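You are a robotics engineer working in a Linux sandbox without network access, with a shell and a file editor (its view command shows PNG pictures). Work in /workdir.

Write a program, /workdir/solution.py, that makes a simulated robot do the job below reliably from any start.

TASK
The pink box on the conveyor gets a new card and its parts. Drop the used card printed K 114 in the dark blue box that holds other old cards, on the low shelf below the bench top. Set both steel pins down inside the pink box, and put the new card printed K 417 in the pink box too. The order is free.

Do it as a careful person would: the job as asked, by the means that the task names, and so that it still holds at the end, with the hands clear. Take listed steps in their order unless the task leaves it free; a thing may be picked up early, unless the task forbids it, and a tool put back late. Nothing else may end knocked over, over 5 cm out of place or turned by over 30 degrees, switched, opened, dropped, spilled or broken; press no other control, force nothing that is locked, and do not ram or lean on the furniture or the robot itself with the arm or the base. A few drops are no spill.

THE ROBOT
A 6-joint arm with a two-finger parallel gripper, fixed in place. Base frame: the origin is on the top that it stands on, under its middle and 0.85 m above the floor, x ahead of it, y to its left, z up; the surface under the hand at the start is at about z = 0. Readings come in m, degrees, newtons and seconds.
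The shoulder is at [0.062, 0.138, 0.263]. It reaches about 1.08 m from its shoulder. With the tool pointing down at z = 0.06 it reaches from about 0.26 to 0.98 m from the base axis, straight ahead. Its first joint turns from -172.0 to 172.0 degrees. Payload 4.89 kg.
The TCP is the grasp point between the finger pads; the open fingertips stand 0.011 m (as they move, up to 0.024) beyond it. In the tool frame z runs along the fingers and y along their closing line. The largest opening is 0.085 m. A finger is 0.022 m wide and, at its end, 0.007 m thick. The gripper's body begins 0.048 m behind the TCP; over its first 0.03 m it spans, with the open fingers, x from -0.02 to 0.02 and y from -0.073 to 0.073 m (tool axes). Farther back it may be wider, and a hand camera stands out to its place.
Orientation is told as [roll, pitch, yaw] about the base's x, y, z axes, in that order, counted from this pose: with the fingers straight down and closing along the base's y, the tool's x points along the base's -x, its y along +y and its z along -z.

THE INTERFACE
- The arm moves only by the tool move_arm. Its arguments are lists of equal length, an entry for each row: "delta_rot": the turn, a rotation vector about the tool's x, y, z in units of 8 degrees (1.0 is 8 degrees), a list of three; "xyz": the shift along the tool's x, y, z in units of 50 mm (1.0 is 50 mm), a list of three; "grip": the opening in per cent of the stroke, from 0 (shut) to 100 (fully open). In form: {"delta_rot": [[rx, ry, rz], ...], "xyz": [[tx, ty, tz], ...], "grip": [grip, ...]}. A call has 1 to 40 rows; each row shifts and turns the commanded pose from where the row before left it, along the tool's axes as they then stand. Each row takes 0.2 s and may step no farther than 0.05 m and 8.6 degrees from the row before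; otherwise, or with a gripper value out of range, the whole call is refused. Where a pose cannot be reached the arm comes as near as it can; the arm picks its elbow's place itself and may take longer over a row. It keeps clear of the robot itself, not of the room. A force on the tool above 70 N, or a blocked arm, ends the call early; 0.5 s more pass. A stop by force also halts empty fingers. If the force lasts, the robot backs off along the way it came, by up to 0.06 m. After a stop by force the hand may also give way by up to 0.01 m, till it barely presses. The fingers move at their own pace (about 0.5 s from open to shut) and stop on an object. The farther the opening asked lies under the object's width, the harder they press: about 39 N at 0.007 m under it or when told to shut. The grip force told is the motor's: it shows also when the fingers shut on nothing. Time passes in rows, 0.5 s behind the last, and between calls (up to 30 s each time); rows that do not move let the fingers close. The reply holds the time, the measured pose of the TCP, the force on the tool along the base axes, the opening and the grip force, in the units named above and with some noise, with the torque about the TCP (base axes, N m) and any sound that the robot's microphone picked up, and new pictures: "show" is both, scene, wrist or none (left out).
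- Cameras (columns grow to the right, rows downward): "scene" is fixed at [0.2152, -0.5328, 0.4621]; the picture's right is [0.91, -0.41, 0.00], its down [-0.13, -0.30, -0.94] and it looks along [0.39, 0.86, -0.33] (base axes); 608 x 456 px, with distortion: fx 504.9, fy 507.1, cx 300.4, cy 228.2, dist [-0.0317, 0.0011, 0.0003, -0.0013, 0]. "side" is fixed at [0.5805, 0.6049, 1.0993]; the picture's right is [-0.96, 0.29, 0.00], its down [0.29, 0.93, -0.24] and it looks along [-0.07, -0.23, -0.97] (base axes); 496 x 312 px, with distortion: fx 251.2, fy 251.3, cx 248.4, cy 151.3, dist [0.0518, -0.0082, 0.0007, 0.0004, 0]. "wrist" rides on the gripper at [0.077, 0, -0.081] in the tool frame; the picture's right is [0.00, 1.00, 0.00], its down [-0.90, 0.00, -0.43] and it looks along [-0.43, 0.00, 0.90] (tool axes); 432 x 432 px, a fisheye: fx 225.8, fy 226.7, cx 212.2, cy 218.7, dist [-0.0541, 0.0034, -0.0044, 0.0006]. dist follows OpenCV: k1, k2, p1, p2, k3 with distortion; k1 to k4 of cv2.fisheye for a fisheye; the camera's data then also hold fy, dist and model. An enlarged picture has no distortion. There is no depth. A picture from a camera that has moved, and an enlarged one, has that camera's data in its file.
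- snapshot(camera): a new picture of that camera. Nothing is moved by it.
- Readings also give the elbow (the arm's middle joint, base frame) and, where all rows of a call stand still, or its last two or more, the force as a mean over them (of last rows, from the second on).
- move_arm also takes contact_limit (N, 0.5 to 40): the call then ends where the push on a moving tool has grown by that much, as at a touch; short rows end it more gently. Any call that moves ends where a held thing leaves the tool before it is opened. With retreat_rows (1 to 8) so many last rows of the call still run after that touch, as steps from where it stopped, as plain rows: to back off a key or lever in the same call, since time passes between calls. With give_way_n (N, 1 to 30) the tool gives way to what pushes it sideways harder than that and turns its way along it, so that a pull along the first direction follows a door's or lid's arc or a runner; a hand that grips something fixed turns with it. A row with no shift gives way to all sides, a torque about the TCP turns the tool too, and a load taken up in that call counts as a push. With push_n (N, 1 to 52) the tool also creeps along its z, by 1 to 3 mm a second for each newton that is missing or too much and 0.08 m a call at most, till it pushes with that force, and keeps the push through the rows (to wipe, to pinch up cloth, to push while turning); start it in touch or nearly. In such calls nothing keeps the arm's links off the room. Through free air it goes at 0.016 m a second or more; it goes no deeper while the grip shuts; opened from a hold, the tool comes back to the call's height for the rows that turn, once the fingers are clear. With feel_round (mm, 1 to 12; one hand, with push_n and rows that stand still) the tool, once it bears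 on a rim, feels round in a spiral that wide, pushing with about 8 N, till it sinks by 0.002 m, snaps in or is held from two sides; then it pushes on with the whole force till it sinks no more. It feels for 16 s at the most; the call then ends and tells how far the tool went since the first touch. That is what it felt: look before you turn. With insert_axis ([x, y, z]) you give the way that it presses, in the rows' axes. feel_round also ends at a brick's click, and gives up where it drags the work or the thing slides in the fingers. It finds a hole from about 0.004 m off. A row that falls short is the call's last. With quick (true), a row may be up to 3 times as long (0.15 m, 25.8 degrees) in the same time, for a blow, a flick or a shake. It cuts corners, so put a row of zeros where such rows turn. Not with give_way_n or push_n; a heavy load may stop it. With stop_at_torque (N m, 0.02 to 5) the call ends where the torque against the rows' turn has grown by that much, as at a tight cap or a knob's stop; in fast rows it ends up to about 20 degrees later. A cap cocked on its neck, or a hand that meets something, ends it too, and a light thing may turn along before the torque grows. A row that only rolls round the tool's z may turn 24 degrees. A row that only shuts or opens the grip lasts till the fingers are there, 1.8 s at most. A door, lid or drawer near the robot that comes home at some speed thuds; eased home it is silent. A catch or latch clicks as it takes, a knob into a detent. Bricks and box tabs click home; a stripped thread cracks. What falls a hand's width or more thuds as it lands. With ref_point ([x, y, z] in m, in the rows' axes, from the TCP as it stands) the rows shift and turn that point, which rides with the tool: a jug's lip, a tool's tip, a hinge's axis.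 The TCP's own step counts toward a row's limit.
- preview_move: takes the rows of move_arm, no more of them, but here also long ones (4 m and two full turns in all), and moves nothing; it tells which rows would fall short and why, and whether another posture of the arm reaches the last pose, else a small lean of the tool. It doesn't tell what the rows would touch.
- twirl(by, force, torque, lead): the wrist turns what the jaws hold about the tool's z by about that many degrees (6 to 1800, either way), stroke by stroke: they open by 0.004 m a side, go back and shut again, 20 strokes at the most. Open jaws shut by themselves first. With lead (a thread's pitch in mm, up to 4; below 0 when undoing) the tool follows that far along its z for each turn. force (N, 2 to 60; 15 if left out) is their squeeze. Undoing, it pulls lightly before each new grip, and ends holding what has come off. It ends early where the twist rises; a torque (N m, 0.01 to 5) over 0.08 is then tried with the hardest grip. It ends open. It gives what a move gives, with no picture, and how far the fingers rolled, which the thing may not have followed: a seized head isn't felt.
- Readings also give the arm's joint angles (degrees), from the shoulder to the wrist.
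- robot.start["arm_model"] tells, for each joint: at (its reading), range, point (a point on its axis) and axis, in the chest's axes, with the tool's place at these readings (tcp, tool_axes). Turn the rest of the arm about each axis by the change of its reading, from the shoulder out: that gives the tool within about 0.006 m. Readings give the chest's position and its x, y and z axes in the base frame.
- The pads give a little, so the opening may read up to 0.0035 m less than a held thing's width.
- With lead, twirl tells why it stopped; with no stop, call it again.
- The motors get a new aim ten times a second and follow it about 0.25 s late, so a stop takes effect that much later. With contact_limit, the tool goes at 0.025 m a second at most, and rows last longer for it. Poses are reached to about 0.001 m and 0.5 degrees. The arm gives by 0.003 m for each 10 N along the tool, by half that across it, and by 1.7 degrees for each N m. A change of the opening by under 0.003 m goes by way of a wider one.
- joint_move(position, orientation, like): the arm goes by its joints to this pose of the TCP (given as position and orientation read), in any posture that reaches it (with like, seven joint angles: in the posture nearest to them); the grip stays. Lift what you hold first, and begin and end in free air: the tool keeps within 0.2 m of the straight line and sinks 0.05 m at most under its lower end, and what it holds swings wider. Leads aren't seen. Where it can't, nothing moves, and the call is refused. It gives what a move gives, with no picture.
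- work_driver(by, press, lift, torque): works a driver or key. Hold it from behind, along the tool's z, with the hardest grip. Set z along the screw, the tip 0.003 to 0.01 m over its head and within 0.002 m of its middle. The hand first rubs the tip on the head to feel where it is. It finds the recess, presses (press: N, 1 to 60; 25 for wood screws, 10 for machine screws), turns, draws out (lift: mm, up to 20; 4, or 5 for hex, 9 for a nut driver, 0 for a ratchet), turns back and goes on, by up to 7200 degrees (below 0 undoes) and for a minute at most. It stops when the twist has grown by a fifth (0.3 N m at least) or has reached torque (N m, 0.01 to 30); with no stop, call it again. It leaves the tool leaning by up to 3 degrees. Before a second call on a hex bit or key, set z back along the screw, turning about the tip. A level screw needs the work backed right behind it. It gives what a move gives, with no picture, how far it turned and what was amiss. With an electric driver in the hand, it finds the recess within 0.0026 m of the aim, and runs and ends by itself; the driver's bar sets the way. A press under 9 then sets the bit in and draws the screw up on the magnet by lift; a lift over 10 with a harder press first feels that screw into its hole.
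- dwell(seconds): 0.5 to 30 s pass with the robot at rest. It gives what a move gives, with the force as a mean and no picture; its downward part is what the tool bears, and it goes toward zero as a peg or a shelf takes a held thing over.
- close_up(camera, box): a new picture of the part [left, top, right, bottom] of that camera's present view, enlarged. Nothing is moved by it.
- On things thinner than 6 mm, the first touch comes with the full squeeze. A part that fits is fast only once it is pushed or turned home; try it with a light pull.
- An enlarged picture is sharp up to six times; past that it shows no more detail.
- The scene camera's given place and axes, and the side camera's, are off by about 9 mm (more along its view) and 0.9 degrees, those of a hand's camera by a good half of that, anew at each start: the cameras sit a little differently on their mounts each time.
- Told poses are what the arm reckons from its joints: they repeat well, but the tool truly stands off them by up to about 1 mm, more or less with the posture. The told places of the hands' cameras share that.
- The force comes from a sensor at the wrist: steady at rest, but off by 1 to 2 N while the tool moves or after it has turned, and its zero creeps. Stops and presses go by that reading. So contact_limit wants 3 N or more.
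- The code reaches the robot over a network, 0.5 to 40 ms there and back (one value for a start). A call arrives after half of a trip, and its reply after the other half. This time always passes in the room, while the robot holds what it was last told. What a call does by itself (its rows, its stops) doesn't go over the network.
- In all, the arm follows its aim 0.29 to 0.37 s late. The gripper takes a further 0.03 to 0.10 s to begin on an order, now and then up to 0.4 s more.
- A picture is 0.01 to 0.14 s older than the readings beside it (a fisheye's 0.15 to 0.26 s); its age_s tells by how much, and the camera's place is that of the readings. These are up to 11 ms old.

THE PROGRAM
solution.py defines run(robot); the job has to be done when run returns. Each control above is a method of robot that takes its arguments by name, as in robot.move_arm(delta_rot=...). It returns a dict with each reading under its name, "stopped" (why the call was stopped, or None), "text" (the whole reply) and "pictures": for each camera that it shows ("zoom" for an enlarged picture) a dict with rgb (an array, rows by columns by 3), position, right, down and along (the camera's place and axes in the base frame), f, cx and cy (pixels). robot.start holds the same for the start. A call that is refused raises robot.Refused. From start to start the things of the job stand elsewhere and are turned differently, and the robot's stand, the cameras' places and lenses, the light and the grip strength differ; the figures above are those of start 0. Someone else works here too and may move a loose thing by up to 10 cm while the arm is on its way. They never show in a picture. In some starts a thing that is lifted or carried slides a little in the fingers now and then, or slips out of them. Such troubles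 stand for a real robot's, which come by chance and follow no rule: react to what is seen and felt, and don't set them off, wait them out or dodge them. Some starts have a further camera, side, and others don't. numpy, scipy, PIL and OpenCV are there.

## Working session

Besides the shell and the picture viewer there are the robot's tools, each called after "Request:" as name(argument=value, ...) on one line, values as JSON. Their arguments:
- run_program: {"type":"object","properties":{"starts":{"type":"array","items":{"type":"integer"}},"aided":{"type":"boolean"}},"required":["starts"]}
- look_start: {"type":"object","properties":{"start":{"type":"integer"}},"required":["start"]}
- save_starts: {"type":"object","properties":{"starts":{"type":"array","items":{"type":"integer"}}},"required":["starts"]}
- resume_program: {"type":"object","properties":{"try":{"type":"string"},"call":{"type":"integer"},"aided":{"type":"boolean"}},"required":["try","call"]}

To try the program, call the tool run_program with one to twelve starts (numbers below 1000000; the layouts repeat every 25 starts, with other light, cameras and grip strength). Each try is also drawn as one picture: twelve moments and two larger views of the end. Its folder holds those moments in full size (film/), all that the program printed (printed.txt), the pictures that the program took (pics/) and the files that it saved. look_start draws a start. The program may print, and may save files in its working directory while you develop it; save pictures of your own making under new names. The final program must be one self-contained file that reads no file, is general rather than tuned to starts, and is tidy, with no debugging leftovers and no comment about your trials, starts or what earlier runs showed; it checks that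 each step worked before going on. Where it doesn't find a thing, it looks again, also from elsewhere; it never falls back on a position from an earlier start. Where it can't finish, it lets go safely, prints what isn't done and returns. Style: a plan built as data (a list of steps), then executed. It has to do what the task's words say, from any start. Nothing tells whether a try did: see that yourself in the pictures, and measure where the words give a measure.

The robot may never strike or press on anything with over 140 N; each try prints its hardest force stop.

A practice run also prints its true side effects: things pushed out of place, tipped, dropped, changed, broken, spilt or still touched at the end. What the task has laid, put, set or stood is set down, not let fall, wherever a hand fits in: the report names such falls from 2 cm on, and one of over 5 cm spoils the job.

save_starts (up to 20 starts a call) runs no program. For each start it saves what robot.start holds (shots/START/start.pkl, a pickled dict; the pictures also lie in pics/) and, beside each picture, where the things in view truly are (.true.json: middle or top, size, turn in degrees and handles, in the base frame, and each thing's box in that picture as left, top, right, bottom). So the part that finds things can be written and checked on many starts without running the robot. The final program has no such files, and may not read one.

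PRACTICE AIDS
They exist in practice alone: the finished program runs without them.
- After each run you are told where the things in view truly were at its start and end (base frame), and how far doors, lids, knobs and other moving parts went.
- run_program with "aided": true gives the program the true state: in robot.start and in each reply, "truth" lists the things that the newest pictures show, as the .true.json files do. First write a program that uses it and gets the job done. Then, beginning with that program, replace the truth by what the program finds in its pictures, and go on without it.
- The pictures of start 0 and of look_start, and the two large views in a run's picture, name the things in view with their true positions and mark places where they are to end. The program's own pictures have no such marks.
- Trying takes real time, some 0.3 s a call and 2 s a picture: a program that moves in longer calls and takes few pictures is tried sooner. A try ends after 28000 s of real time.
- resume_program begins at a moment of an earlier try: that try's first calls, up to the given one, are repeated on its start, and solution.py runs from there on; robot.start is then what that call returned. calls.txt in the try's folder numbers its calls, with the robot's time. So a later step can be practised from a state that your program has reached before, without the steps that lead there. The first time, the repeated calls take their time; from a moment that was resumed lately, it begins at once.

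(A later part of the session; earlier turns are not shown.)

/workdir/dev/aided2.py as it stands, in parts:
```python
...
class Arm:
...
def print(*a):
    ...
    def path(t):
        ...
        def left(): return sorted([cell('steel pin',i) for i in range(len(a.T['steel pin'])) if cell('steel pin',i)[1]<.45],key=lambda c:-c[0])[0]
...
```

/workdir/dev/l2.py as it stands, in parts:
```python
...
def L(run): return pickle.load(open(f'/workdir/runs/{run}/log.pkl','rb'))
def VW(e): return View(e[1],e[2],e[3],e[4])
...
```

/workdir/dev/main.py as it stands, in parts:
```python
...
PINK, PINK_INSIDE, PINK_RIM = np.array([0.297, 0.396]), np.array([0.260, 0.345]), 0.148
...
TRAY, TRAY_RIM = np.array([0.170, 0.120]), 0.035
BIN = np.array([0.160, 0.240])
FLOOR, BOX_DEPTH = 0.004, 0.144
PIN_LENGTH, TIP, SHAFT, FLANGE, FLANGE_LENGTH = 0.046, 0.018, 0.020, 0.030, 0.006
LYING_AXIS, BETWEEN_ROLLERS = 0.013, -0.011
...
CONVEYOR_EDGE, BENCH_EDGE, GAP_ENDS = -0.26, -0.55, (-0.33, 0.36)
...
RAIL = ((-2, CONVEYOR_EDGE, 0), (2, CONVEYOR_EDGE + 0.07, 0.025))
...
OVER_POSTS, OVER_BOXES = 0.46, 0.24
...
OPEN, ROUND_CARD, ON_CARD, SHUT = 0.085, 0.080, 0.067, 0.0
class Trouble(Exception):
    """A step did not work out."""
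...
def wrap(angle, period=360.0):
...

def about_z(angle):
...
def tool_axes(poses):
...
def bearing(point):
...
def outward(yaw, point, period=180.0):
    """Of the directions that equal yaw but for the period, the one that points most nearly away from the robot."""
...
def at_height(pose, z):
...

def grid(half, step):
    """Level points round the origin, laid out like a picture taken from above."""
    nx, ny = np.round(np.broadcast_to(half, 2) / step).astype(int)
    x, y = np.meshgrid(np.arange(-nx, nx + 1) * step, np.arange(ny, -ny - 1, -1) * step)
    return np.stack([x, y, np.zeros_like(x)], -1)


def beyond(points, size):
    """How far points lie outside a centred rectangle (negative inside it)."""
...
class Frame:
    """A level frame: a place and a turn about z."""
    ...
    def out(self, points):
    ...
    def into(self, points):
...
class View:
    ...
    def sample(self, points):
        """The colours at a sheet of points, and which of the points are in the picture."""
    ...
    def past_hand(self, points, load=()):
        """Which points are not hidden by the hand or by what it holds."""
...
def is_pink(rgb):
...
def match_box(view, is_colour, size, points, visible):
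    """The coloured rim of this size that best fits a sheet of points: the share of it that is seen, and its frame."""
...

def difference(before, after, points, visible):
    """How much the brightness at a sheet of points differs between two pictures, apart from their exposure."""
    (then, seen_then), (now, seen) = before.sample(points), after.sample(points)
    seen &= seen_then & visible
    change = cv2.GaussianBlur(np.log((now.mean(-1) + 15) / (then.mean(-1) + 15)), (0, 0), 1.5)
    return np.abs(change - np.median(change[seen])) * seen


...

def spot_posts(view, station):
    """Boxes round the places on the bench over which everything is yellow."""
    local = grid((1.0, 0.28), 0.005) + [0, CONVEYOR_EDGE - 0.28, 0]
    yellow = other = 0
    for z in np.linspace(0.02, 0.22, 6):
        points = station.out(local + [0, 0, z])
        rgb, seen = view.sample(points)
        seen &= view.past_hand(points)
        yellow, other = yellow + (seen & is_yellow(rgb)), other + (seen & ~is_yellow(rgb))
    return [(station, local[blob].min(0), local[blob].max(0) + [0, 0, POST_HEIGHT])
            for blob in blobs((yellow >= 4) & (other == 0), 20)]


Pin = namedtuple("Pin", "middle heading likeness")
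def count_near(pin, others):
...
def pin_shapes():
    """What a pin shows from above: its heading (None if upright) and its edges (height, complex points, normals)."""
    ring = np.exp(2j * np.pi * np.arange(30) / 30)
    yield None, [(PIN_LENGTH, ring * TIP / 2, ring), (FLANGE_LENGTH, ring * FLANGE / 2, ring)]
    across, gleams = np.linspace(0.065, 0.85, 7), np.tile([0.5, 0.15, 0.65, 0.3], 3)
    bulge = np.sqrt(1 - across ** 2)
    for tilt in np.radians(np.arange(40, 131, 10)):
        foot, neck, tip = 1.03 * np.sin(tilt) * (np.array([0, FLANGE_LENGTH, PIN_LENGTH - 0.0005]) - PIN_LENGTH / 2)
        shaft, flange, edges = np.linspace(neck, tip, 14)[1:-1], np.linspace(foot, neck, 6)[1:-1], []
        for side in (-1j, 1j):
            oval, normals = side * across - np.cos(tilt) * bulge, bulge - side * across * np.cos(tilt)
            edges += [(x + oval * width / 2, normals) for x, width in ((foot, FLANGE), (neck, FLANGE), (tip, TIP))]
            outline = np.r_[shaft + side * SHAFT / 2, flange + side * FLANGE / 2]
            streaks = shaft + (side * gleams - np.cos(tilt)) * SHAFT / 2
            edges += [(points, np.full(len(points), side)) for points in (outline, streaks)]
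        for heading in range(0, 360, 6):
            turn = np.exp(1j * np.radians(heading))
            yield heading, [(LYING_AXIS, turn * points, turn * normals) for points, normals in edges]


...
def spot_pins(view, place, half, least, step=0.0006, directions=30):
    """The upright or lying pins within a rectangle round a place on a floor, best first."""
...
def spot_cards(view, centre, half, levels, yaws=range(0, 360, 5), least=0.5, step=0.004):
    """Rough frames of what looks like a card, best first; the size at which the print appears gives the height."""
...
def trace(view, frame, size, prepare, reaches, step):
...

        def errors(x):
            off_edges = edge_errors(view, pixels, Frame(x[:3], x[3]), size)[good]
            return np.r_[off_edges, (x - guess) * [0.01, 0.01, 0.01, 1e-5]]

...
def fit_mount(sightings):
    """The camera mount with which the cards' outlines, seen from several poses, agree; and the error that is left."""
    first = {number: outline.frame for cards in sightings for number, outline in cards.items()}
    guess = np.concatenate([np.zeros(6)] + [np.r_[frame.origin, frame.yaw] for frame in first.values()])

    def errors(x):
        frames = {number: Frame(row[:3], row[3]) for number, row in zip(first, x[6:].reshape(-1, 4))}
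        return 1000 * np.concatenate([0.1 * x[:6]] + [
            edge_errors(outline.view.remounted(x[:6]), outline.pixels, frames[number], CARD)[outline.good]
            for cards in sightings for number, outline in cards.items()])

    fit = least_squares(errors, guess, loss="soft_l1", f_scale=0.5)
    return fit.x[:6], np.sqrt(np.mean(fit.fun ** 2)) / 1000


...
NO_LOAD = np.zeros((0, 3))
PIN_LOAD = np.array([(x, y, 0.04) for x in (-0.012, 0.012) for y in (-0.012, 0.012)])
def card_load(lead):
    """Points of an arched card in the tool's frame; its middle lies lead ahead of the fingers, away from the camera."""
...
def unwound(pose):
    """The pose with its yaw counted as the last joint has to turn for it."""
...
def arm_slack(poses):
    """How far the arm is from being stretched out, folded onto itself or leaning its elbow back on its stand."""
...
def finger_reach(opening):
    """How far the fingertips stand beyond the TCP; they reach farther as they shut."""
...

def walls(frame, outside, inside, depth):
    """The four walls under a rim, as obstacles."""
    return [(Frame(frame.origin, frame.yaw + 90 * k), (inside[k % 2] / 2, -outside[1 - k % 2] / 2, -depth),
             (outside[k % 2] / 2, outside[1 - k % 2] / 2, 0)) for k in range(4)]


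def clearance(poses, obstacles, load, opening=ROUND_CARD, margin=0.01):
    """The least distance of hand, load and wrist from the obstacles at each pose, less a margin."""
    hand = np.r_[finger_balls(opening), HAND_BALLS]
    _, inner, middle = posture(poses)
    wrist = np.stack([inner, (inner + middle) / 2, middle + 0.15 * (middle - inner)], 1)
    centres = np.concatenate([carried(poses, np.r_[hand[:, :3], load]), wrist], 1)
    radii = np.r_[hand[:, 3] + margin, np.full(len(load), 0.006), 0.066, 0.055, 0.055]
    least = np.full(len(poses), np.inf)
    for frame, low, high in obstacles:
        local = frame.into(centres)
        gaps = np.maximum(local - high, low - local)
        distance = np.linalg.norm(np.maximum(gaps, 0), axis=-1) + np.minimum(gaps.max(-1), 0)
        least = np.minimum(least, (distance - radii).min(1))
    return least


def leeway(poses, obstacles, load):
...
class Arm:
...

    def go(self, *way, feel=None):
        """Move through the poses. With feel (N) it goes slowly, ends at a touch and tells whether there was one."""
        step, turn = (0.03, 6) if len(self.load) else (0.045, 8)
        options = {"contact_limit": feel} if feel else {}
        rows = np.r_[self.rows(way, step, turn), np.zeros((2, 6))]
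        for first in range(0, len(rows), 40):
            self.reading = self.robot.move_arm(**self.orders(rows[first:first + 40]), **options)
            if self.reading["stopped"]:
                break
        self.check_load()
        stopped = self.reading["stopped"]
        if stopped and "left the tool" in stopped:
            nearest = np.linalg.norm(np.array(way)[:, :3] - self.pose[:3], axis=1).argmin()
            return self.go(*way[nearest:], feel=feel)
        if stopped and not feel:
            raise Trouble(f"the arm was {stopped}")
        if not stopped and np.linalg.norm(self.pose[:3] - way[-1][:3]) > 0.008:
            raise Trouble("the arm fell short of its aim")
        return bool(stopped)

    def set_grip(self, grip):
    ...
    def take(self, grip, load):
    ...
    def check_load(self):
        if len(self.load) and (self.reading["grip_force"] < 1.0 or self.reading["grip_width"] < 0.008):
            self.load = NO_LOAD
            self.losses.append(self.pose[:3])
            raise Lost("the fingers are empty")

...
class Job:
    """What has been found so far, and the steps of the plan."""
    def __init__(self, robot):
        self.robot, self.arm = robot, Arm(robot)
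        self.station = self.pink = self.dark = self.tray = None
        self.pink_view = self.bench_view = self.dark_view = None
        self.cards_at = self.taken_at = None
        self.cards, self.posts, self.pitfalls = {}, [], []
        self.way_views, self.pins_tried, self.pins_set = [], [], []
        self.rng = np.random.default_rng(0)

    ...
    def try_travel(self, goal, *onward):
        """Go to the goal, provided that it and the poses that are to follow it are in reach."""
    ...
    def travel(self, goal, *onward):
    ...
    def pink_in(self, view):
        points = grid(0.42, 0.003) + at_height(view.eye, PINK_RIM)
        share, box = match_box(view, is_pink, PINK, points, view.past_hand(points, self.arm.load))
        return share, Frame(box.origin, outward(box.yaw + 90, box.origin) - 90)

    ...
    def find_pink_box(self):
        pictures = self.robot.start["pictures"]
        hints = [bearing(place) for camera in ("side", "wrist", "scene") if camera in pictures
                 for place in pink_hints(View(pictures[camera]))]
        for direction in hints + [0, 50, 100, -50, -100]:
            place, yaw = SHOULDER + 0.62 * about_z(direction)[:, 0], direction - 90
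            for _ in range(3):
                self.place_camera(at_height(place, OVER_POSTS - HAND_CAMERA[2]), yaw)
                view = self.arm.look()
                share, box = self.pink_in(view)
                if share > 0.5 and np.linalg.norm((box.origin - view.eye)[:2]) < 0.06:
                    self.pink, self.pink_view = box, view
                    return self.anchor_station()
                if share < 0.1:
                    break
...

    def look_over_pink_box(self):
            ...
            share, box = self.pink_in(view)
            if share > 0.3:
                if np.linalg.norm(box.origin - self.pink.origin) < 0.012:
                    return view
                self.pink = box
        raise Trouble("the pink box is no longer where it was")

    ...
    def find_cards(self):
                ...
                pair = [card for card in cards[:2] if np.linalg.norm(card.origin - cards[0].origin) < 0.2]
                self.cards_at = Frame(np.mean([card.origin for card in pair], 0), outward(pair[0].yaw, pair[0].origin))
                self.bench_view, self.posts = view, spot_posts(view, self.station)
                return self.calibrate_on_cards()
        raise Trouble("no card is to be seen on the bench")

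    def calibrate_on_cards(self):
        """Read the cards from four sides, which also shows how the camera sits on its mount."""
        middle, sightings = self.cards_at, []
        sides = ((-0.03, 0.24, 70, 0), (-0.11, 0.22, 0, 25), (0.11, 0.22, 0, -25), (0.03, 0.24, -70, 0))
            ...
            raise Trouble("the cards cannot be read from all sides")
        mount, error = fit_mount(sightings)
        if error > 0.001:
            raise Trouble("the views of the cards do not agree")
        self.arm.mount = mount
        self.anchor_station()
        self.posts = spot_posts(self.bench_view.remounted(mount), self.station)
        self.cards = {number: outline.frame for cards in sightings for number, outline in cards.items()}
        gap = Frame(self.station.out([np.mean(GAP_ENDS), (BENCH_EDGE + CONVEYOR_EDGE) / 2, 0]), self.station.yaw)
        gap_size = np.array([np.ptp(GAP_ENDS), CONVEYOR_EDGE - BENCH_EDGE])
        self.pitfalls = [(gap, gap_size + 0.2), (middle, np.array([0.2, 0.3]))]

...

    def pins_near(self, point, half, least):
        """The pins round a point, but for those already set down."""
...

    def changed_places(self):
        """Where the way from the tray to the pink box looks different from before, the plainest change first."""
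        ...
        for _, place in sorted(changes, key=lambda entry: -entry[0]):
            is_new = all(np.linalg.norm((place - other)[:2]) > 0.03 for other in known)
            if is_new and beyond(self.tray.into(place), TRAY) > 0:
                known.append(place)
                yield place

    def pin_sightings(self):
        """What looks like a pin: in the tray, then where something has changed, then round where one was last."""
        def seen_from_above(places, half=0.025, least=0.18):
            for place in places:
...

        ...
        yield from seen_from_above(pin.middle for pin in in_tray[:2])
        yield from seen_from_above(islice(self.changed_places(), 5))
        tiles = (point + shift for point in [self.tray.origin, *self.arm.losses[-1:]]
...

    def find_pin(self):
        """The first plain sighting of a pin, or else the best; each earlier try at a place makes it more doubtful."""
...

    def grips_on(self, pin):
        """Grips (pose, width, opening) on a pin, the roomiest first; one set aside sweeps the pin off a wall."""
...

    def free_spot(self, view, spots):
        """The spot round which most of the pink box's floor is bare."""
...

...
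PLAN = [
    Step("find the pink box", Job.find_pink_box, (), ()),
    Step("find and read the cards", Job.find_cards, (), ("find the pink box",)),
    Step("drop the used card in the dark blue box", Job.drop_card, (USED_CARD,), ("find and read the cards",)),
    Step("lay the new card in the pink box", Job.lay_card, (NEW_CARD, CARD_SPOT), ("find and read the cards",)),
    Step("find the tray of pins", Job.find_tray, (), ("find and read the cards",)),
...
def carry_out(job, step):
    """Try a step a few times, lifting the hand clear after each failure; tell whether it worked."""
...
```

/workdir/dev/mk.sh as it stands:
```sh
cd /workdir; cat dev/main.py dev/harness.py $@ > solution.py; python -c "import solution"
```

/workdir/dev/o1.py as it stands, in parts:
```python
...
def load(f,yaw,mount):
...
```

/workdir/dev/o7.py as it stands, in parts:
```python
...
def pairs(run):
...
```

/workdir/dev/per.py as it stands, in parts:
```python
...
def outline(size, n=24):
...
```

```bash
cd /workdir && python - <<'E'
import re
p='dev/main.py'; s=open(p).read()
def rep(a,b):
    global s
    assert s.count(a)==1,a
    s=s.replace(a,b)
def between(a,b,new):
    global s
    i=s.index(a); j=s.index(b,i); s=s[:i]+new+s[j:]
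between('def difference(','def spot_posts','''def difference(before, after, points, visible, slack=1):
    """How much the brightness at a sheet of points differs between two pictures, but for exposure and small shifts."""
    (then, seen_then), (now, seen) = before.sample(points), after.sample(points)
    seen &= seen_then & visible
    then, now = (cv2.GaussianBlur(np.log(rgb.mean(-1) + 15), (0, 0), 1.5) for rgb in (then, now))
    now -= np.median((now - then)[seen])
    return np.abs(now - now.clip(ndimage.minimum_filter(then, slack), ndimage.maximum_filter(then, slack))) * seen


def spot_changes(before, after, step=0.0012):
    """The strength and the place of each change of about a pin's size at the height of the bench top."""
    points = grid(0.42, step) + at_height(before.eye, LYING_AXIS)
    change = difference(before, after, points, before.past_hand(points), slack=5)
    change = cv2.GaussianBlur(change, (0, 0), 0.01 / step) - cv2.GaussianBlur(change, (0, 0), 0.04 / step)
    peaks = (change == ndimage.maximum_filter(change, round(0.07 / step))) & (change > 0.015)
    return list(zip(change[peaks], points[peaks]))


''')
rep('''        share, box = match_box(view, is_pink, PINK, points, view.past_hand(points, self.arm.load))
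''','''        visible = view.past_hand(points, self.arm.load) | is_pink(view.sample(points)[0])
        share, box = match_box(view, is_pink, PINK, points, visible)
''')
rep("if share > 0.5 and np.linalg.norm((box.origin - view.eye)[:2]) < 0.06:","if share > 0.35 and np.linalg.norm((box.origin - view.eye)[:2]) < 0.06:")
rep('''            if share > 0.3:
                if np.linalg.norm(box.origin - self.pink.origin) < 0.012:
                    return view
                self.pink = box
''','''            if share > 0.15 and np.linalg.norm(box.origin - self.pink.origin) < 0.015:
                return view
            if share > 0.3:
                self.pink = box
''')
rep('''self.reading["grip_width"] < 0.008''','''self.reading["grip_width"] < 0.003''')
rep('''    """What a pin shows from above: its heading (None if upright) and its edges (height, complex points, normals)."""
    ring = np.exp(2j * np.pi * np.arange(30) / 30)
    yield None, [(PIN_LENGTH, ring * TIP / 2, ring), (FLANGE_LENGTH, ring * FLANGE / 2, ring)]
''','''    """What a pin shows from above: its heading (None if on end) and its edges (height, complex points, normals)."""
    ring = np.exp(2j * np.pi * np.arange(30) / 30)
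    yield None, [(PIN_LENGTH, ring * TIP / 2, ring), (FLANGE_LENGTH, ring * FLANGE / 2, ring)]
    yield None, [(PIN_LENGTH, arc * FLANGE / 2, arc) for arc in ring.reshape(6, -1)]
''')
between('def walls(','def clearance(','''def walls(frame, outside, inside, depth, point):
    """A vessel under a rim as obstacles to a hand at a point: one block from outside, four thick walls from inside."""
    if beyond(frame.into(point), inside) > 0:
        return [(frame, np.r_[-outside / 2, -depth], np.r_[outside / 2, 0])]
    return [(Frame(frame.origin, frame.yaw + 90 * k), (inside[k % 2] / 2, -1, -depth), (1, 1, 0)) for k in range(4)]


''')
rep('''    def pins_near(self, point, half, least):''','''    def over_gap(self, point):
        x, y, _ = self.station.into(point)
        return GAP_ENDS[0] < x < GAP_ENDS[1] and BENCH_EDGE < y < CONVEYOR_EDGE

    def pins_near(self, point, half, least):''')
rep('''            is_new = all(np.linalg.norm((place - other)[:2]) > 0.03 for other in known)
            if is_new and beyond(self.tray.into(place), TRAY) > 0:
''','''            is_new = all(np.linalg.norm((place - other)[:2]) > 0.025 for other in known)
            if is_new and beyond(self.tray.into(place), TRAY) > 0 and not self.over_gap(place):
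''')
rep("half=0.025, least=0.18","half=0.03, least=0.2")
rep("islice(self.changed_places(), 5)","islice(self.changed_places(), 6)")
between('    def grips_on(self, pin):','    def free_spot','''    def walls_round(self, point):
        vessels = [(self.tray, TRAY, TRAY - 0.007, TRAY_RIM), (self.cards_at, BIN, BIN - 0.02, self.cards_at.origin[2]),
                   (self.pink, PINK - 0.02, PINK_INSIDE, PINK_RIM), (self.pink, PINK, PINK_INSIDE, 0.05)]
        return [(self.station, *RAIL)] + [wall for vessel in vessels for wall in walls(*vessel, point)]

    def grips_on(self, pin):
        """Grips (pose, width, opening) that clear a pin and the walls near it, one from each side; the best first."""
        lying, obstacles, grips = pin.heading is not None, self.walls_round(pin.middle), []
        in_groove = lying and pin.middle[2] < FLOOR and abs(wrap(pin.heading - self.station.yaw - 90, 180)) < 20
        choices = (product((0, -0.006, 0.006), (0, -0.004, 0.004), (0, -15, 15, -30, 30), (0, -12, 12)) if lying
                   else product([0], [0], (0, -15, -25), [0]))
        shift, aside, pitch, twist = np.array(list(choices)).T
        variety = 30 * min(count_near(pin, self.pins_tried), 2)
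        for turn, spare in product((0, 90, 180, 270), (0.02, 0.011) if lying else [0.02]):
            side = Frame(pin.middle, turn + (pin.heading if lying else self.tray.yaw))
            width = PIN_LENGTH if lying and turn % 180 else SHAFT
            ahead = shift + lying * (FLANGE_LENGTH * np.cos(np.radians(turn)) + 0.004 * np.tan(np.radians(pitch)))
            places = side.out(np.c_[ahead, aside, np.full(len(shift), 0.004 if lying else 0.018)])
            poses = np.c_[places, 0 * pitch, pitch, side.yaw + twist]
            off_walls = clearance(backed_off(poses, 0.013), obstacles, NO_LOAD, width + spare, 0.001)
            risk = np.exp(-off_walls / 0.003) + np.exp((abs(aside) - spare / 2) / 0.003)
            cost = (abs(wrap(side.yaw - bearing(pin.middle))) / 2 + 5e3 * abs(shift) + 4 * abs(pitch) + 3 * abs(twist)
                    + 300 * risk + 80 * (in_groove == (width == SHAFT)) + self.rng.uniform(0, variety))
            usable = (off_walls > (0 if lying else -0.005)) & (leeway(poses, self.posts, NO_LOAD) > 0)
            usable &= arm_slack(np.array([at_height(pose, OVER_BOXES) for pose in poses])) > 0
            grips += [(cost[k], turn, poses[k], width, width + spare) for k in np.flatnonzero(usable)]
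        by_side = {}
        for _, turn, pose, width, opening in sorted(grips, key=lambda entry: entry[0]):
            by_side.setdefault(turn, (unwound(pose), width, opening))
        return list(by_side.values())

    def roll_clear(self, pin):
        """Roll a lying pin toward its roomier side under the shut fingertips."""
        arm, obstacles = self.arm, self.walls_round(pin.middle)
        top = Frame(pin.middle + [0, 0, SHAFT / 2 + finger_reach(SHUT)], pin.heading)
        yaw = outward(pin.heading + 90, pin.middle)
        poses = np.array([unwound(np.r_[top.out([FLANGE_LENGTH / 2, y, 0]), 0, 0, yaw]) for y in (0.02, -0.02)])
        start, stroke = poses.mean(0), poses[clearance(poses, obstacles, NO_LOAD, SHUT, 0).argmax()] - poses.mean(0)
        start += 0.1 * stroke
        arm.grip = SHUT
        self.travel(at_height(start, OVER_BOXES - 0.05), start)
        arm.go(backed_off(start, -0.008), feel=4)
        pressing = backed_off(arm.pose, -0.0015)
        arm.go(pressing, pressing + 0.75 * stroke, backed_off(pressing + stroke, 0.006), step=0.004)
        arm.go(at_height(arm.pose, OVER_BOXES))

    def pick_pin(self):
        arm = self.arm
        arm.grip = OPEN
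        pin = self.find_pin()
        grips = self.grips_on(pin)
        self.pins_tried.append(pin)
        for pose, width, opening in grips:
            arm.grip = opening
            above = at_height(backed_off(pose, 0.15), OVER_BOXES - 0.05)
            if not self.try_travel(above, pose):
                continue
            arm.go(backed_off(pose, 0.015), feel=4)
            if arm.pose[2] < pose[2] + 0.023:
                arm.set_grip(width + 0.004)
                arm.go(pose, feel=4)
                self.taken_at = arm.pose
                arm.take(SHUT, PIN_LOAD)
                return arm.go(above)
            arm.go(above)
        if pin.heading is not None:
            self.roll_clear(pin)
        raise Trouble("the fingers do not get round the pin")

''')
rep('''def grid(half, step):''','''def backed_off(poses, distance):
    """The poses drawn back along the fingers."""
    return poses - np.concatenate([distance * tool_axes(poses)[..., 2], np.zeros_like(poses[..., 3:])], -1)


def grid(half, step):''')
rep('''    def go(self, *way, feel=None):''','''    def go(self, *way, feel=None, step=0.045):''')
rep("step, turn = (0.03, 6) if len(self.load) else (0.045, 8)","step, turn = (min(step, 0.03), 6) if len(self.load) else (step, 8)")
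open(p,'w').write(s)
E
awk 'length>120' dev/main.py
cat > /tmp/v.py <<'E'
import sys; sys.path.insert(0,'dev')
from o7 import *
for run in ('023_start130','023_start128','023_start104'):
    P=list(pairs(run)); log=L(run)
    for k in range(0,len(P),3):
        tray=log[P[k][0]][5]['parts tray'][0]['centre']; pink=log[P[k][0]][5]['plastic box'][0]; st=Frame(at_height(np.array(pink['centre']),0),pink['yaw'])
        T=[np.array(t['centre']) for p in P[k:k+3] for t in p[3]]
        ch=sorted([c for i,b,v,_ in P[k:k+3] for c in spot_changes(b,v)],key=lambda e:-e[0])
        ch=[(round(float(s),3),round(1e3*min(np.linalg.norm((t-p)[:2]) for t in T))) for s,p in ch if np.linalg.norm((p-tray)[:2])>0.1 and not(st.into(p)[0]<0.36 and st.into(p)[1]<-0.26)]
        print(run[-3:],P[k][0],ch[:7])
log=L('023_start104')
for i in (12,13,14):
    v=VW(log[i]); pts=grid(0.42,0.003)+at_height(v.eye,PINK_RIM); sh,b=match_box(v,is_pink,PINK,pts,v.past_hand(pts,card_load(0))|is_pink(v.sample(pts)[0])); print(sh,b.origin,b.yaw)
log=L('023_start130')
for i,e in enumerate(log):
    v=VW(e)
    if e[0]=='look_down_on' and i>23 and np.linalg.norm(v.eye[:2]-[0.807,0.367])<0.12: print(i,[(p.middle.round(3),p.heading,p.likeness) for p in spot_pins(v,Frame([0.807,0.367,0]),0.03,0.1)[:1]])
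E
python /tmp/v.py
```

```text
130 26 [(0.207, 10), (0.179, 249), (0.149, 4), (0.129, 14), (0.126, 197), (0.09, 190), (0.072, 157)]
130 54 [(0.204, 11), (0.142, 4), (0.131, 240), (0.131, 16), (0.113, 182), (0.096, 187), (0.085, 305)]
130 82 [(0.227, 11), (0.156, 4), (0.148, 397), (0.14, 15), (0.105, 203), (0.092, 226), (0.084, 344)]
128 26 [(0.149, 4), (0.128, 19), (0.122, 4), (0.094, 14), (0.084, 250), (0.076, 354), (0.071, 336)]
128 32 [(0.183, 12), (0.166, 1), (0.154, 5), (0.123, 243), (0.116, 210), (0.111, 16), (0.108, 244)]
128 48 [(0.356, 595), (0.267, 724), (0.243, 15), (0.226, 8), (0.186, 596), (0.133, 6), (0.088, 340)]
128 55 [(0.348, 19), (0.265, 178), (0.241, 17), (0.154, 50), (0.143, 5), (0.125, 384), (0.086, 250)]
128 62 [(0.359, 501), (0.274, 614), (0.27, 28), (0.194, 499), (0.137, 5), (0.131, 268), (0.129, 15)]
128 69 [(0.357, 504), (0.286, 17), (0.275, 21), (0.268, 616), (0.192, 502), (0.137, 155), (0.132, 19)]
128 77 [(0.364, 16), (0.351, 668), (0.266, 800), (0.189, 671), (0.156, 415), (0.145, 13), (0.136, 4)]
128 84 [(0.353, 664), (0.27, 795), (0.203, 20), (0.188, 665), (0.153, 365), (0.137, 5), (0.126, 4)]
128 93 [(0.344, 246), (0.271, 17), (0.266, 351), (0.201, 6), (0.189, 240), (0.142, 4), (0.133, 426)]
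128 103 [(0.356, 260), (0.304, 12), (0.273, 361), (0.248, 15), (0.193, 253), (0.133, 5), (0.123, 239)]
128 112 [(0.359, 270), (0.264, 367), (0.2, 11), (0.192, 263), (0.175, 3), (0.157, 226), (0.139, 6)]
104 42 [(0.344, 338), (0.326, 186), (0.26, 290), (0.248, 187), (0.234, 14), (0.173, 262), (0.162, 90)]
104 58 [(0.45, 336), (0.35, 186), (0.287, 289), (0.285, 11), (0.258, 186), (0.237, 263), (0.164, 90)]
104 70 [(0.441, 335), (0.345, 186), (0.288, 289), (0.266, 186), (0.226, 263), (0.167, 90), (0.154, 11)]
104 89 [(0.631, 213), (0.465, 34), (0.443, 336), (0.423, 87), (0.369, 181), (0.284, 182), (0.284, 291)]
0.5717592592592593 [ 0.69961283 -0.10005151  0.148     ] 90.0
0.5909391534391535 [ 0.70040364 -0.09981221  0.148     ] 90.0
0.5932539682539683 [ 0.70081283 -0.09865151  0.148     ] 90.0
30 []
31 [(array([0.805, 0.367, 0.023]), None, np.float32(0.5400571))]
39 [(array([0.805, 0.368, 0.023]), None, np.float32(0.5906641))]
51 [(array([0.803, 0.366, 0.023]), None, np.float32(0.7435259))]
58 [(array([0.805, 0.367, 0.023]), None, np.float32(0.51924783))]
60 []
67 [(array([0.805, 0.368, 0.023]), None, np.float32(0.56609386))]
75 [(array([0.805, 0.368, 0.023]), None, np.float32(0.56719166))]
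85 [(array([0.805, 0.367, 0.023]), None, np.float32(0.53933257))]
95 [(array([0.805, 0.368, 0.023]), None, np.float32(0.59079546))]
107 [(array([0.804, 0.366, 0.023]), None, np.float32(0.6868866))]
```

```bash
cd /workdir && python - <<'E'
import json,glob,numpy as np,sys
sys.path.insert(0,'dev')
from main import *
S=set()
for d in glob.glob('shots/*'):
    T={}
    for f in glob.glob(d+'/**/*.true.json',recursive=True):
        j=json.load(open(f)); j=j if isinstance(j,list) else j.get('things',j)
        for t in j: T[t['name']]=t
    if 'parts bin' in T and 'plastic box' in T and 'box card' in T:
        st=Frame(at_height(np.array(T['plastic box']['centre']),0),T['plastic box']['yaw'])
        S.add((tuple(st.into(T['parts bin']['centre']).round(2).tolist()),tuple(T['parts bin']['size']),T['parts bin']['yaw']-st.yaw,tuple(st.into(T['box card']['centre']).round(2).tolist())))
print(S)
E
python dev/o6.py
```

```text
{((0.46, -0.43, 0.06), (0.15, 0.235, 0.125), 0.0, (0.47, -0.37, 0.12)), ((0.46, -0.42, 0.06), (0.15, 0.235, 0.125), 0.0, (0.47, -0.37, 0.12))}
lying [[0.23 0.27 0.3  0.36 0.43 0.49]
 [0.6  0.85 1.34 2.03 3.06 4.48]] 1.0
upright 75 75.0 [[0.46 0.52 0.58 0.7 ]
 [0.42 0.74 1.45 4.05]]
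neg [0.31 0.31 0.29 0.29 0.29 0.28 0.28 0.28 0.27 0.27 0.27 0.27 0.27 0.27
 0.26] 93.08713579177856
```

```bash
cd /workdir && python - <<'E'
p='dev/main.py'; s=open(p).read()
def rep(a,b):
    global s
    assert s.count(a)==1,a
    s=s.replace(a,b)
rep("BIN = np.array([0.160, 0.240])","BIN, BIN_FROM_CARDS = np.array([0.150, 0.235]), np.array([-0.009, -0.012, 0.0])")
rep('''        vessels = [(self.tray, TRAY, TRAY - 0.007, TRAY_RIM), (self.cards_at, BIN, BIN - 0.02, self.cards_at.origin[2]),
                   (self.pink''','''        vessels = [(self.tray, TRAY, TRAY - 0.007, TRAY_RIM),
                   (self.bin, BIN - 0.015, BIN - 0.02, self.bin.origin[2]), (self.bin, BIN, BIN - 0.02, 0.05),
                   (self.pink''')
rep("self.station = self.pink = self.dark = self.tray = None","self.station = self.pink = self.dark = self.bin = self.tray = None")
rep('''        self.pink_view = self.bench_view = self.dark_view = None
        self.cards_at = self.taken_at = None
''','''        self.pink_view = self.bench_view = self.dark_view = self.taken_at = None
''')
rep('''                self.cards_at = Frame(np.mean([card.origin for card in pair], 0), outward(pair[0].yaw, pair[0].origin))
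''','''                middle = Frame(np.mean([card.origin for card in pair], 0), outward(pair[0].yaw, pair[0].origin))
''')
rep("return self.calibrate_on_cards()","return self.calibrate_on_cards(middle)")
rep("def calibrate_on_cards(self):","def calibrate_on_cards(self, middle):")
rep("middle, sightings = self.cards_at, []","sightings = []")
rep('''        gap = Frame(self.station.out(''','''        self.bin = Frame(middle.origin + self.station.axes @ BIN_FROM_CARDS, self.station.yaw)
        gap = Frame(self.station.out(''')
open(p,'w').write(s)
E
grep -n "cards_at" dev/main.py; grep -h read_cards runs/022_start205/out.txt | head -5; python - <<'E'
import sys; sys.path.insert(0,'/workdir/dev')
from l2 import *
import glob
for d in sorted(glob.glob('/workdir/runs/02[03]_*')):
    log=L(d.split('/')[-1]); e=[e for e in log if e[0]=='view_over'][0]; v=VW(e)
    c=spot_cards(v,v.eye,0.36,np.arange(0,0.2,0.03),least=0.6)[:2]; T=log[8][5]
    print((np.mean([k.origin for k in c],0)-T['box card']['centre'])@about_z(T['box card']['yaw'])+[0,0.0425,0])
E
```

```text
  13 read_cards [('K 114', 96, -0.2, ([-0.5, 6.3, -4.8], 0.0)), ('K 417', 94, -0.1, ([-0.3, 5.6, -4.6], 0.0))] 1.0s
  17 read_cards [('K 114', 96, -0.2, ([5.2, 4.6, -3.0], 0.0)), ('K 417', 93, -0.1, ([5.6, 4.0, -3.4], 0.0))] 1.0s
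  21 read_cards [('K 417', 96, -0.2, ([6.1, -1.0, -5.1], 0.0)), ('K 114', 96, -0.4, ([6.0, 0.1, -4.9], 0.0))] 1.0s
  25 read_cards [('K 114', 96, -0.3, ([3.5, -4.6, -4.4], 0.0)), ('K 417', 96, -0.2, ([3.7, -5.2, -5.1], 0.0))] 1.0s
  34 read_cards [('K 114', 96, 0.5, ([-0.2, -0.3, 0.6], 0.0)), ('K 417', 85, 0.6, ([-0.9, -1.0, 0.3], 0.0))] 1.0sTraceback (most recent call last):
  File "<stdin>", line 7, in <module>
TypeError: list indices must be integers or slices, not str
```

```bash
cd /workdir && python - <<'E'
p='dev/main.py'; s=open(p).read()
def rep(a,b):
    global s
    assert s.count(a)==1,a
    s=s.replace(a,b)
rep('''    """The camera mount with which the cards' outlines, seen from several poses, agree; and the error that is left."""''',
'''    """The camera mount and the cards' frames that make outlines seen from several poses agree, and the error left."""''')
rep('''    def errors(x):
        frames = {number: Frame(row[:3], row[3]) for number, row in zip(first, x[6:].reshape(-1, 4))}
''','''    def frames_of(x):
        return {number: Frame(row[:3], row[3]) for number, row in zip(first, x[6:].reshape(-1, 4))}

    def errors(x):
        frames = frames_of(x)
''')
rep("    return fit.x[:6], np.sqrt(","    return fit.x[:6], frames_of(fit.x), np.sqrt(")
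rep("mount, error = fit_mount(sightings)","mount, cards, error = fit_mount(sightings)")
rep("        self.arm.mount = mount\n","        self.arm.mount, self.cards = mount, cards\n")
rep('''        self.cards = {number: outline.frame for cards in sightings for number, outline in cards.items()}
        self.bin = Frame(middle.origin + self.station.axes @ BIN_FROM_CARDS, self.station.yaw)
''','''        between_cards = Frame(np.mean([card.origin for card in cards.values()], 0), self.station.yaw)
        self.bin = Frame(between_cards.out(BIN_FROM_CARDS), self.station.yaw)
''')
rep("(middle, np.array([0.2, 0.3]))]","(self.bin, BIN + 0.06)]")
open(p,'w').write(s)
E
cat > dev/x4.py <<'E'

def _run(robot):
    robot.start['pictures']=robot.snapshot(camera='wrist')['pictures']
    job=Job(robot); arm=job.arm; _J[:]=[job]
    arm.mount=np.array(MOUNT)
    job.station=Frame([0.2,0.7,0]); job.pink=Frame([0.2,0.7,PINK_RIM]); job.bin=Frame([0.661,0.275,0.125]); job.tray=Frame([0.92,0.189,0.035])
    job.posts=[(job.station,np.array([0.67,-0.345,0]),np.array([0.81,-0.29,0.39]))]
    job.pins_set=[Pin(np.array([0.243,0.685,0.027]),None,0.6)]
    for s in PLAN[7:]: carry_out(job,s)
E
python -c "
import pickle; print('MOUNT=',pickle.load(open('runs/022_start205/log.pkl','rb'))[-1][4].tolist())" >> dev/x4.py; sh dev/mk.sh dev/x4.py
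```

```text
(no output)
```

Request:
resume_program(try="021_start205", call=118, aided=true)

```text
start 205: the program ran to its end; ended at 307 s after 59 calls; force stops 0; side effects: none; picture: runs/025_start205/film.png
truly, at the start (base frame, m): used card middle [0.67, 0.245, 0.125], turned 0.0 degrees; small plastic box middle [0.334, 0.418, -0.223], turned 23.0 degrees; steel pin middle [0.868, 0.163, 0.027], turned 47.0 degrees; plastic box middle [0.2, 0.7, 0.074], turned 0.0 degrees; steel pin middle [0.918, 0.16, 0.027], turned 52.0 degrees; box card middle [0.67, 0.33, 0.125], turned 0.0 degrees; right card clip middle [0.345, 0.612, 0.06], turned to -0.0 degrees (shut 0.0, open 12.0)
truly, at the end (base frame, m): used card middle [0.308, 0.402, -0.292], turned 115.0 degrees; small plastic box middle [0.334, 0.418, -0.223], turned 23.0 degrees; steel pin middle [0.243, 0.685, 0.027], turned 45.0 degrees; plastic box middle [0.2, 0.7, 0.074], turned 0.0 degrees; steel pin middle [0.246, 0.62, 0.027], turned -135.0 degrees; box card middle [0.2, 0.77, 0.004], turned 0.0 degrees; right card clip middle [0.345, 0.612, 0.06], turned to -0.0 degrees (shut 0.0, open 12.0); conveyor roller middle [0.339, 0.705, -0.025], turned to 0.0 degrees (shut 0.0, open 360.0); conveyor roller middle [0.395, 0.705, -0.025], turned to 0.0 degrees (shut 0.0, open 360.0); conveyor roller middle [0.451, 0.705, -0.025], turned to 0.0 degrees (shut 0.0, open 360.0); clamp jaw middle [0.14, 1.007, 0.068], slid to 0.0 (shut 0.0, open 0.04); conveyor roller middle [0.505, 0.705, -0.025], turned to 0.0 degrees (shut 0.0, open 360.0); conveyor roller middle [0.003, 0.705, -0.025], turned to 0.0 degrees (shut 0.0, open 360.0)
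truly, parts that move: right card clip turns from 0 (shut) to 12 (open) degrees: -0 at the start, -0 to -0 on the way, -0 at the end; conveyor roller turns from 0 (shut) to 360 (open) degrees: 0 at the start, 0 to 0 on the way, 0 at the end; conveyor roller turns from 0 (shut) to 360 (open) degrees: 0 at the start, 0 to 0 on the way, 0 at the end; conveyor roller turns from 0 (shut) to 360 (open) degrees: 0 at the start, 0 to 0 on the way, 0 at the end; conveyor roller turns from 0 (shut) to 360 (open) degrees: 0 at the start, 0 to 0 on the way, 0 at the end; conveyor roller turns from 0 (shut) to 360 (open) degrees: 0 at the start, 0 to 0 on the way, 0 at the end; conveyor roller turns from 0 (shut) to 360 (open) degrees: 0 at the start, 0 to 0 on the way, 0 at the end; conveyor roller turns from 0 (shut) to 360 (open) degrees: 0 at the start, 0 to 0 on the way, 0 at the end
set the second pin in the pink box: the fingers do not get round the pin
slip 31 [0.8679, 0.198, 0.1696] 0.0 19.4
set the second pin in the pink box: the fingers are empty
```

```bash
cd /workdir && cut -c1-170 runs/025_*/out.txt | sed 's/stopped in row.*aske//'; python dev/l2.py 025_start205 4 380 2 3 5 6 | cut -c1-300
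```

```text
STEP set the second pin in the pink box 1 213.7
  4 match_box ('is_red', 0.86, 0, ([-1.2, 1.7, 17.0], 1.0)) 0.5s
  6 spot_pins [(0.52, 182, [0.2, 0.2, 0.0])] 0.8s
  10 spot_pins [(0.56, 186, [-1.6, 0.2, 0.0])] 0.3s
  stop 13 231.1  [0.8702, 0.2228, 0.0513] [0.2, 0.5, 0.4] 0.0 19.7 None
  18 match_box ('is_red', 0.84, 0, ([-0.9, 0.5, 17.0], 1.0)) 0.4s
  20 spot_pins [(0.56, 170, [-2.2, 0.0, 0.0])] 0.8s
  24 spot_pins [(0.54, 168, [-1.6, 0.0, 0.0])] 0.4s
  stop 29 257.5  [0.8669, 0.1978, 0.0286] [0.6, -0.7, 0.5] 0.0241 0.1 None
  take 30 259.0 [0.8669, 0.198, 0.029, 0.0, 0.1, -12.1] 0.0192 23.5
  stop 31 261.1 stopped in row 9: the held thing left the tool; the commanded pose is  [0.8679, 0.198, 0.1696] [0.0, 0.6, -0.9] 0.0 19.4 None
  35 match_box ('is_red', 0.79, 0, ([-1.3, 2.4, 17.0], 1.0)) 0.4s
  37 spot_pins [(0.62, None, [-0.5, -1.2, 0.0])] 0.8s
  take 43 281.8 [0.8518, 0.2032, 0.0452, 0.0, 0.0, 1.9] 0.0192 24.1
  route 45 284.2 [[0.65, -0.5], [0.55, -0.39], [0.44, -0.31], [0.35, -0.23], [0.26, -0.16], [0.18, -0.08], [0.08, 0.0]]
  47 match_box ('is_pink', 0.88, 0, ([-2.0, 0.3, 74.0], 0.0)) 0.7s
  route 48 291.3 [[0.08, 0.0], [0.07, -0.01], [0.07, -0.02], [0.06, -0.04], [0.06, -0.05], [0.05, -0.07], [0.04, -0.08]]
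  stop 50 298.4  [0.2445, 0.6199, 0.0492] [0.7, -0.3, 0.7] 0.0192 23.5 None
  55 spot_pins [(0.53, None, [-0.4, -0.6, 0.0])] 0.5s
STEP check the pink box 55 303.6
  59 read_cards [('K 417', 96, 0.3, ([-0.9, 0.1, -0.3], 0.0))] 0.9s
  59 spot_pins [(0.66, None, [0.2, -0.0, 0.0]), (0.57, None, [0.2, 0.2, 0.0]), (0.3, 90, [-113.2, 84.6, -10.0]), (0.27, 270, [26.0, 72.6, -10.0])] 4.2s
STEP lift the hand clear 59 307.2
[(0, '__init__', 1, 432), (1, 'pins_in_tray', 4, 432), (2, 'pins_in_tray', 6, 432), (3, 'look_down_on', 10, 432), (4, 'pins_in_tray', 18, 432), (5, 'pins_in_tray', 20, 432), (6, 'look_down_on', 24, 432), (7, 'pins_in_tray', 35, 432), (8, 'pins_in_tray', 37, 432), (9, 'look_over_pink_box', 47, 432), 
```

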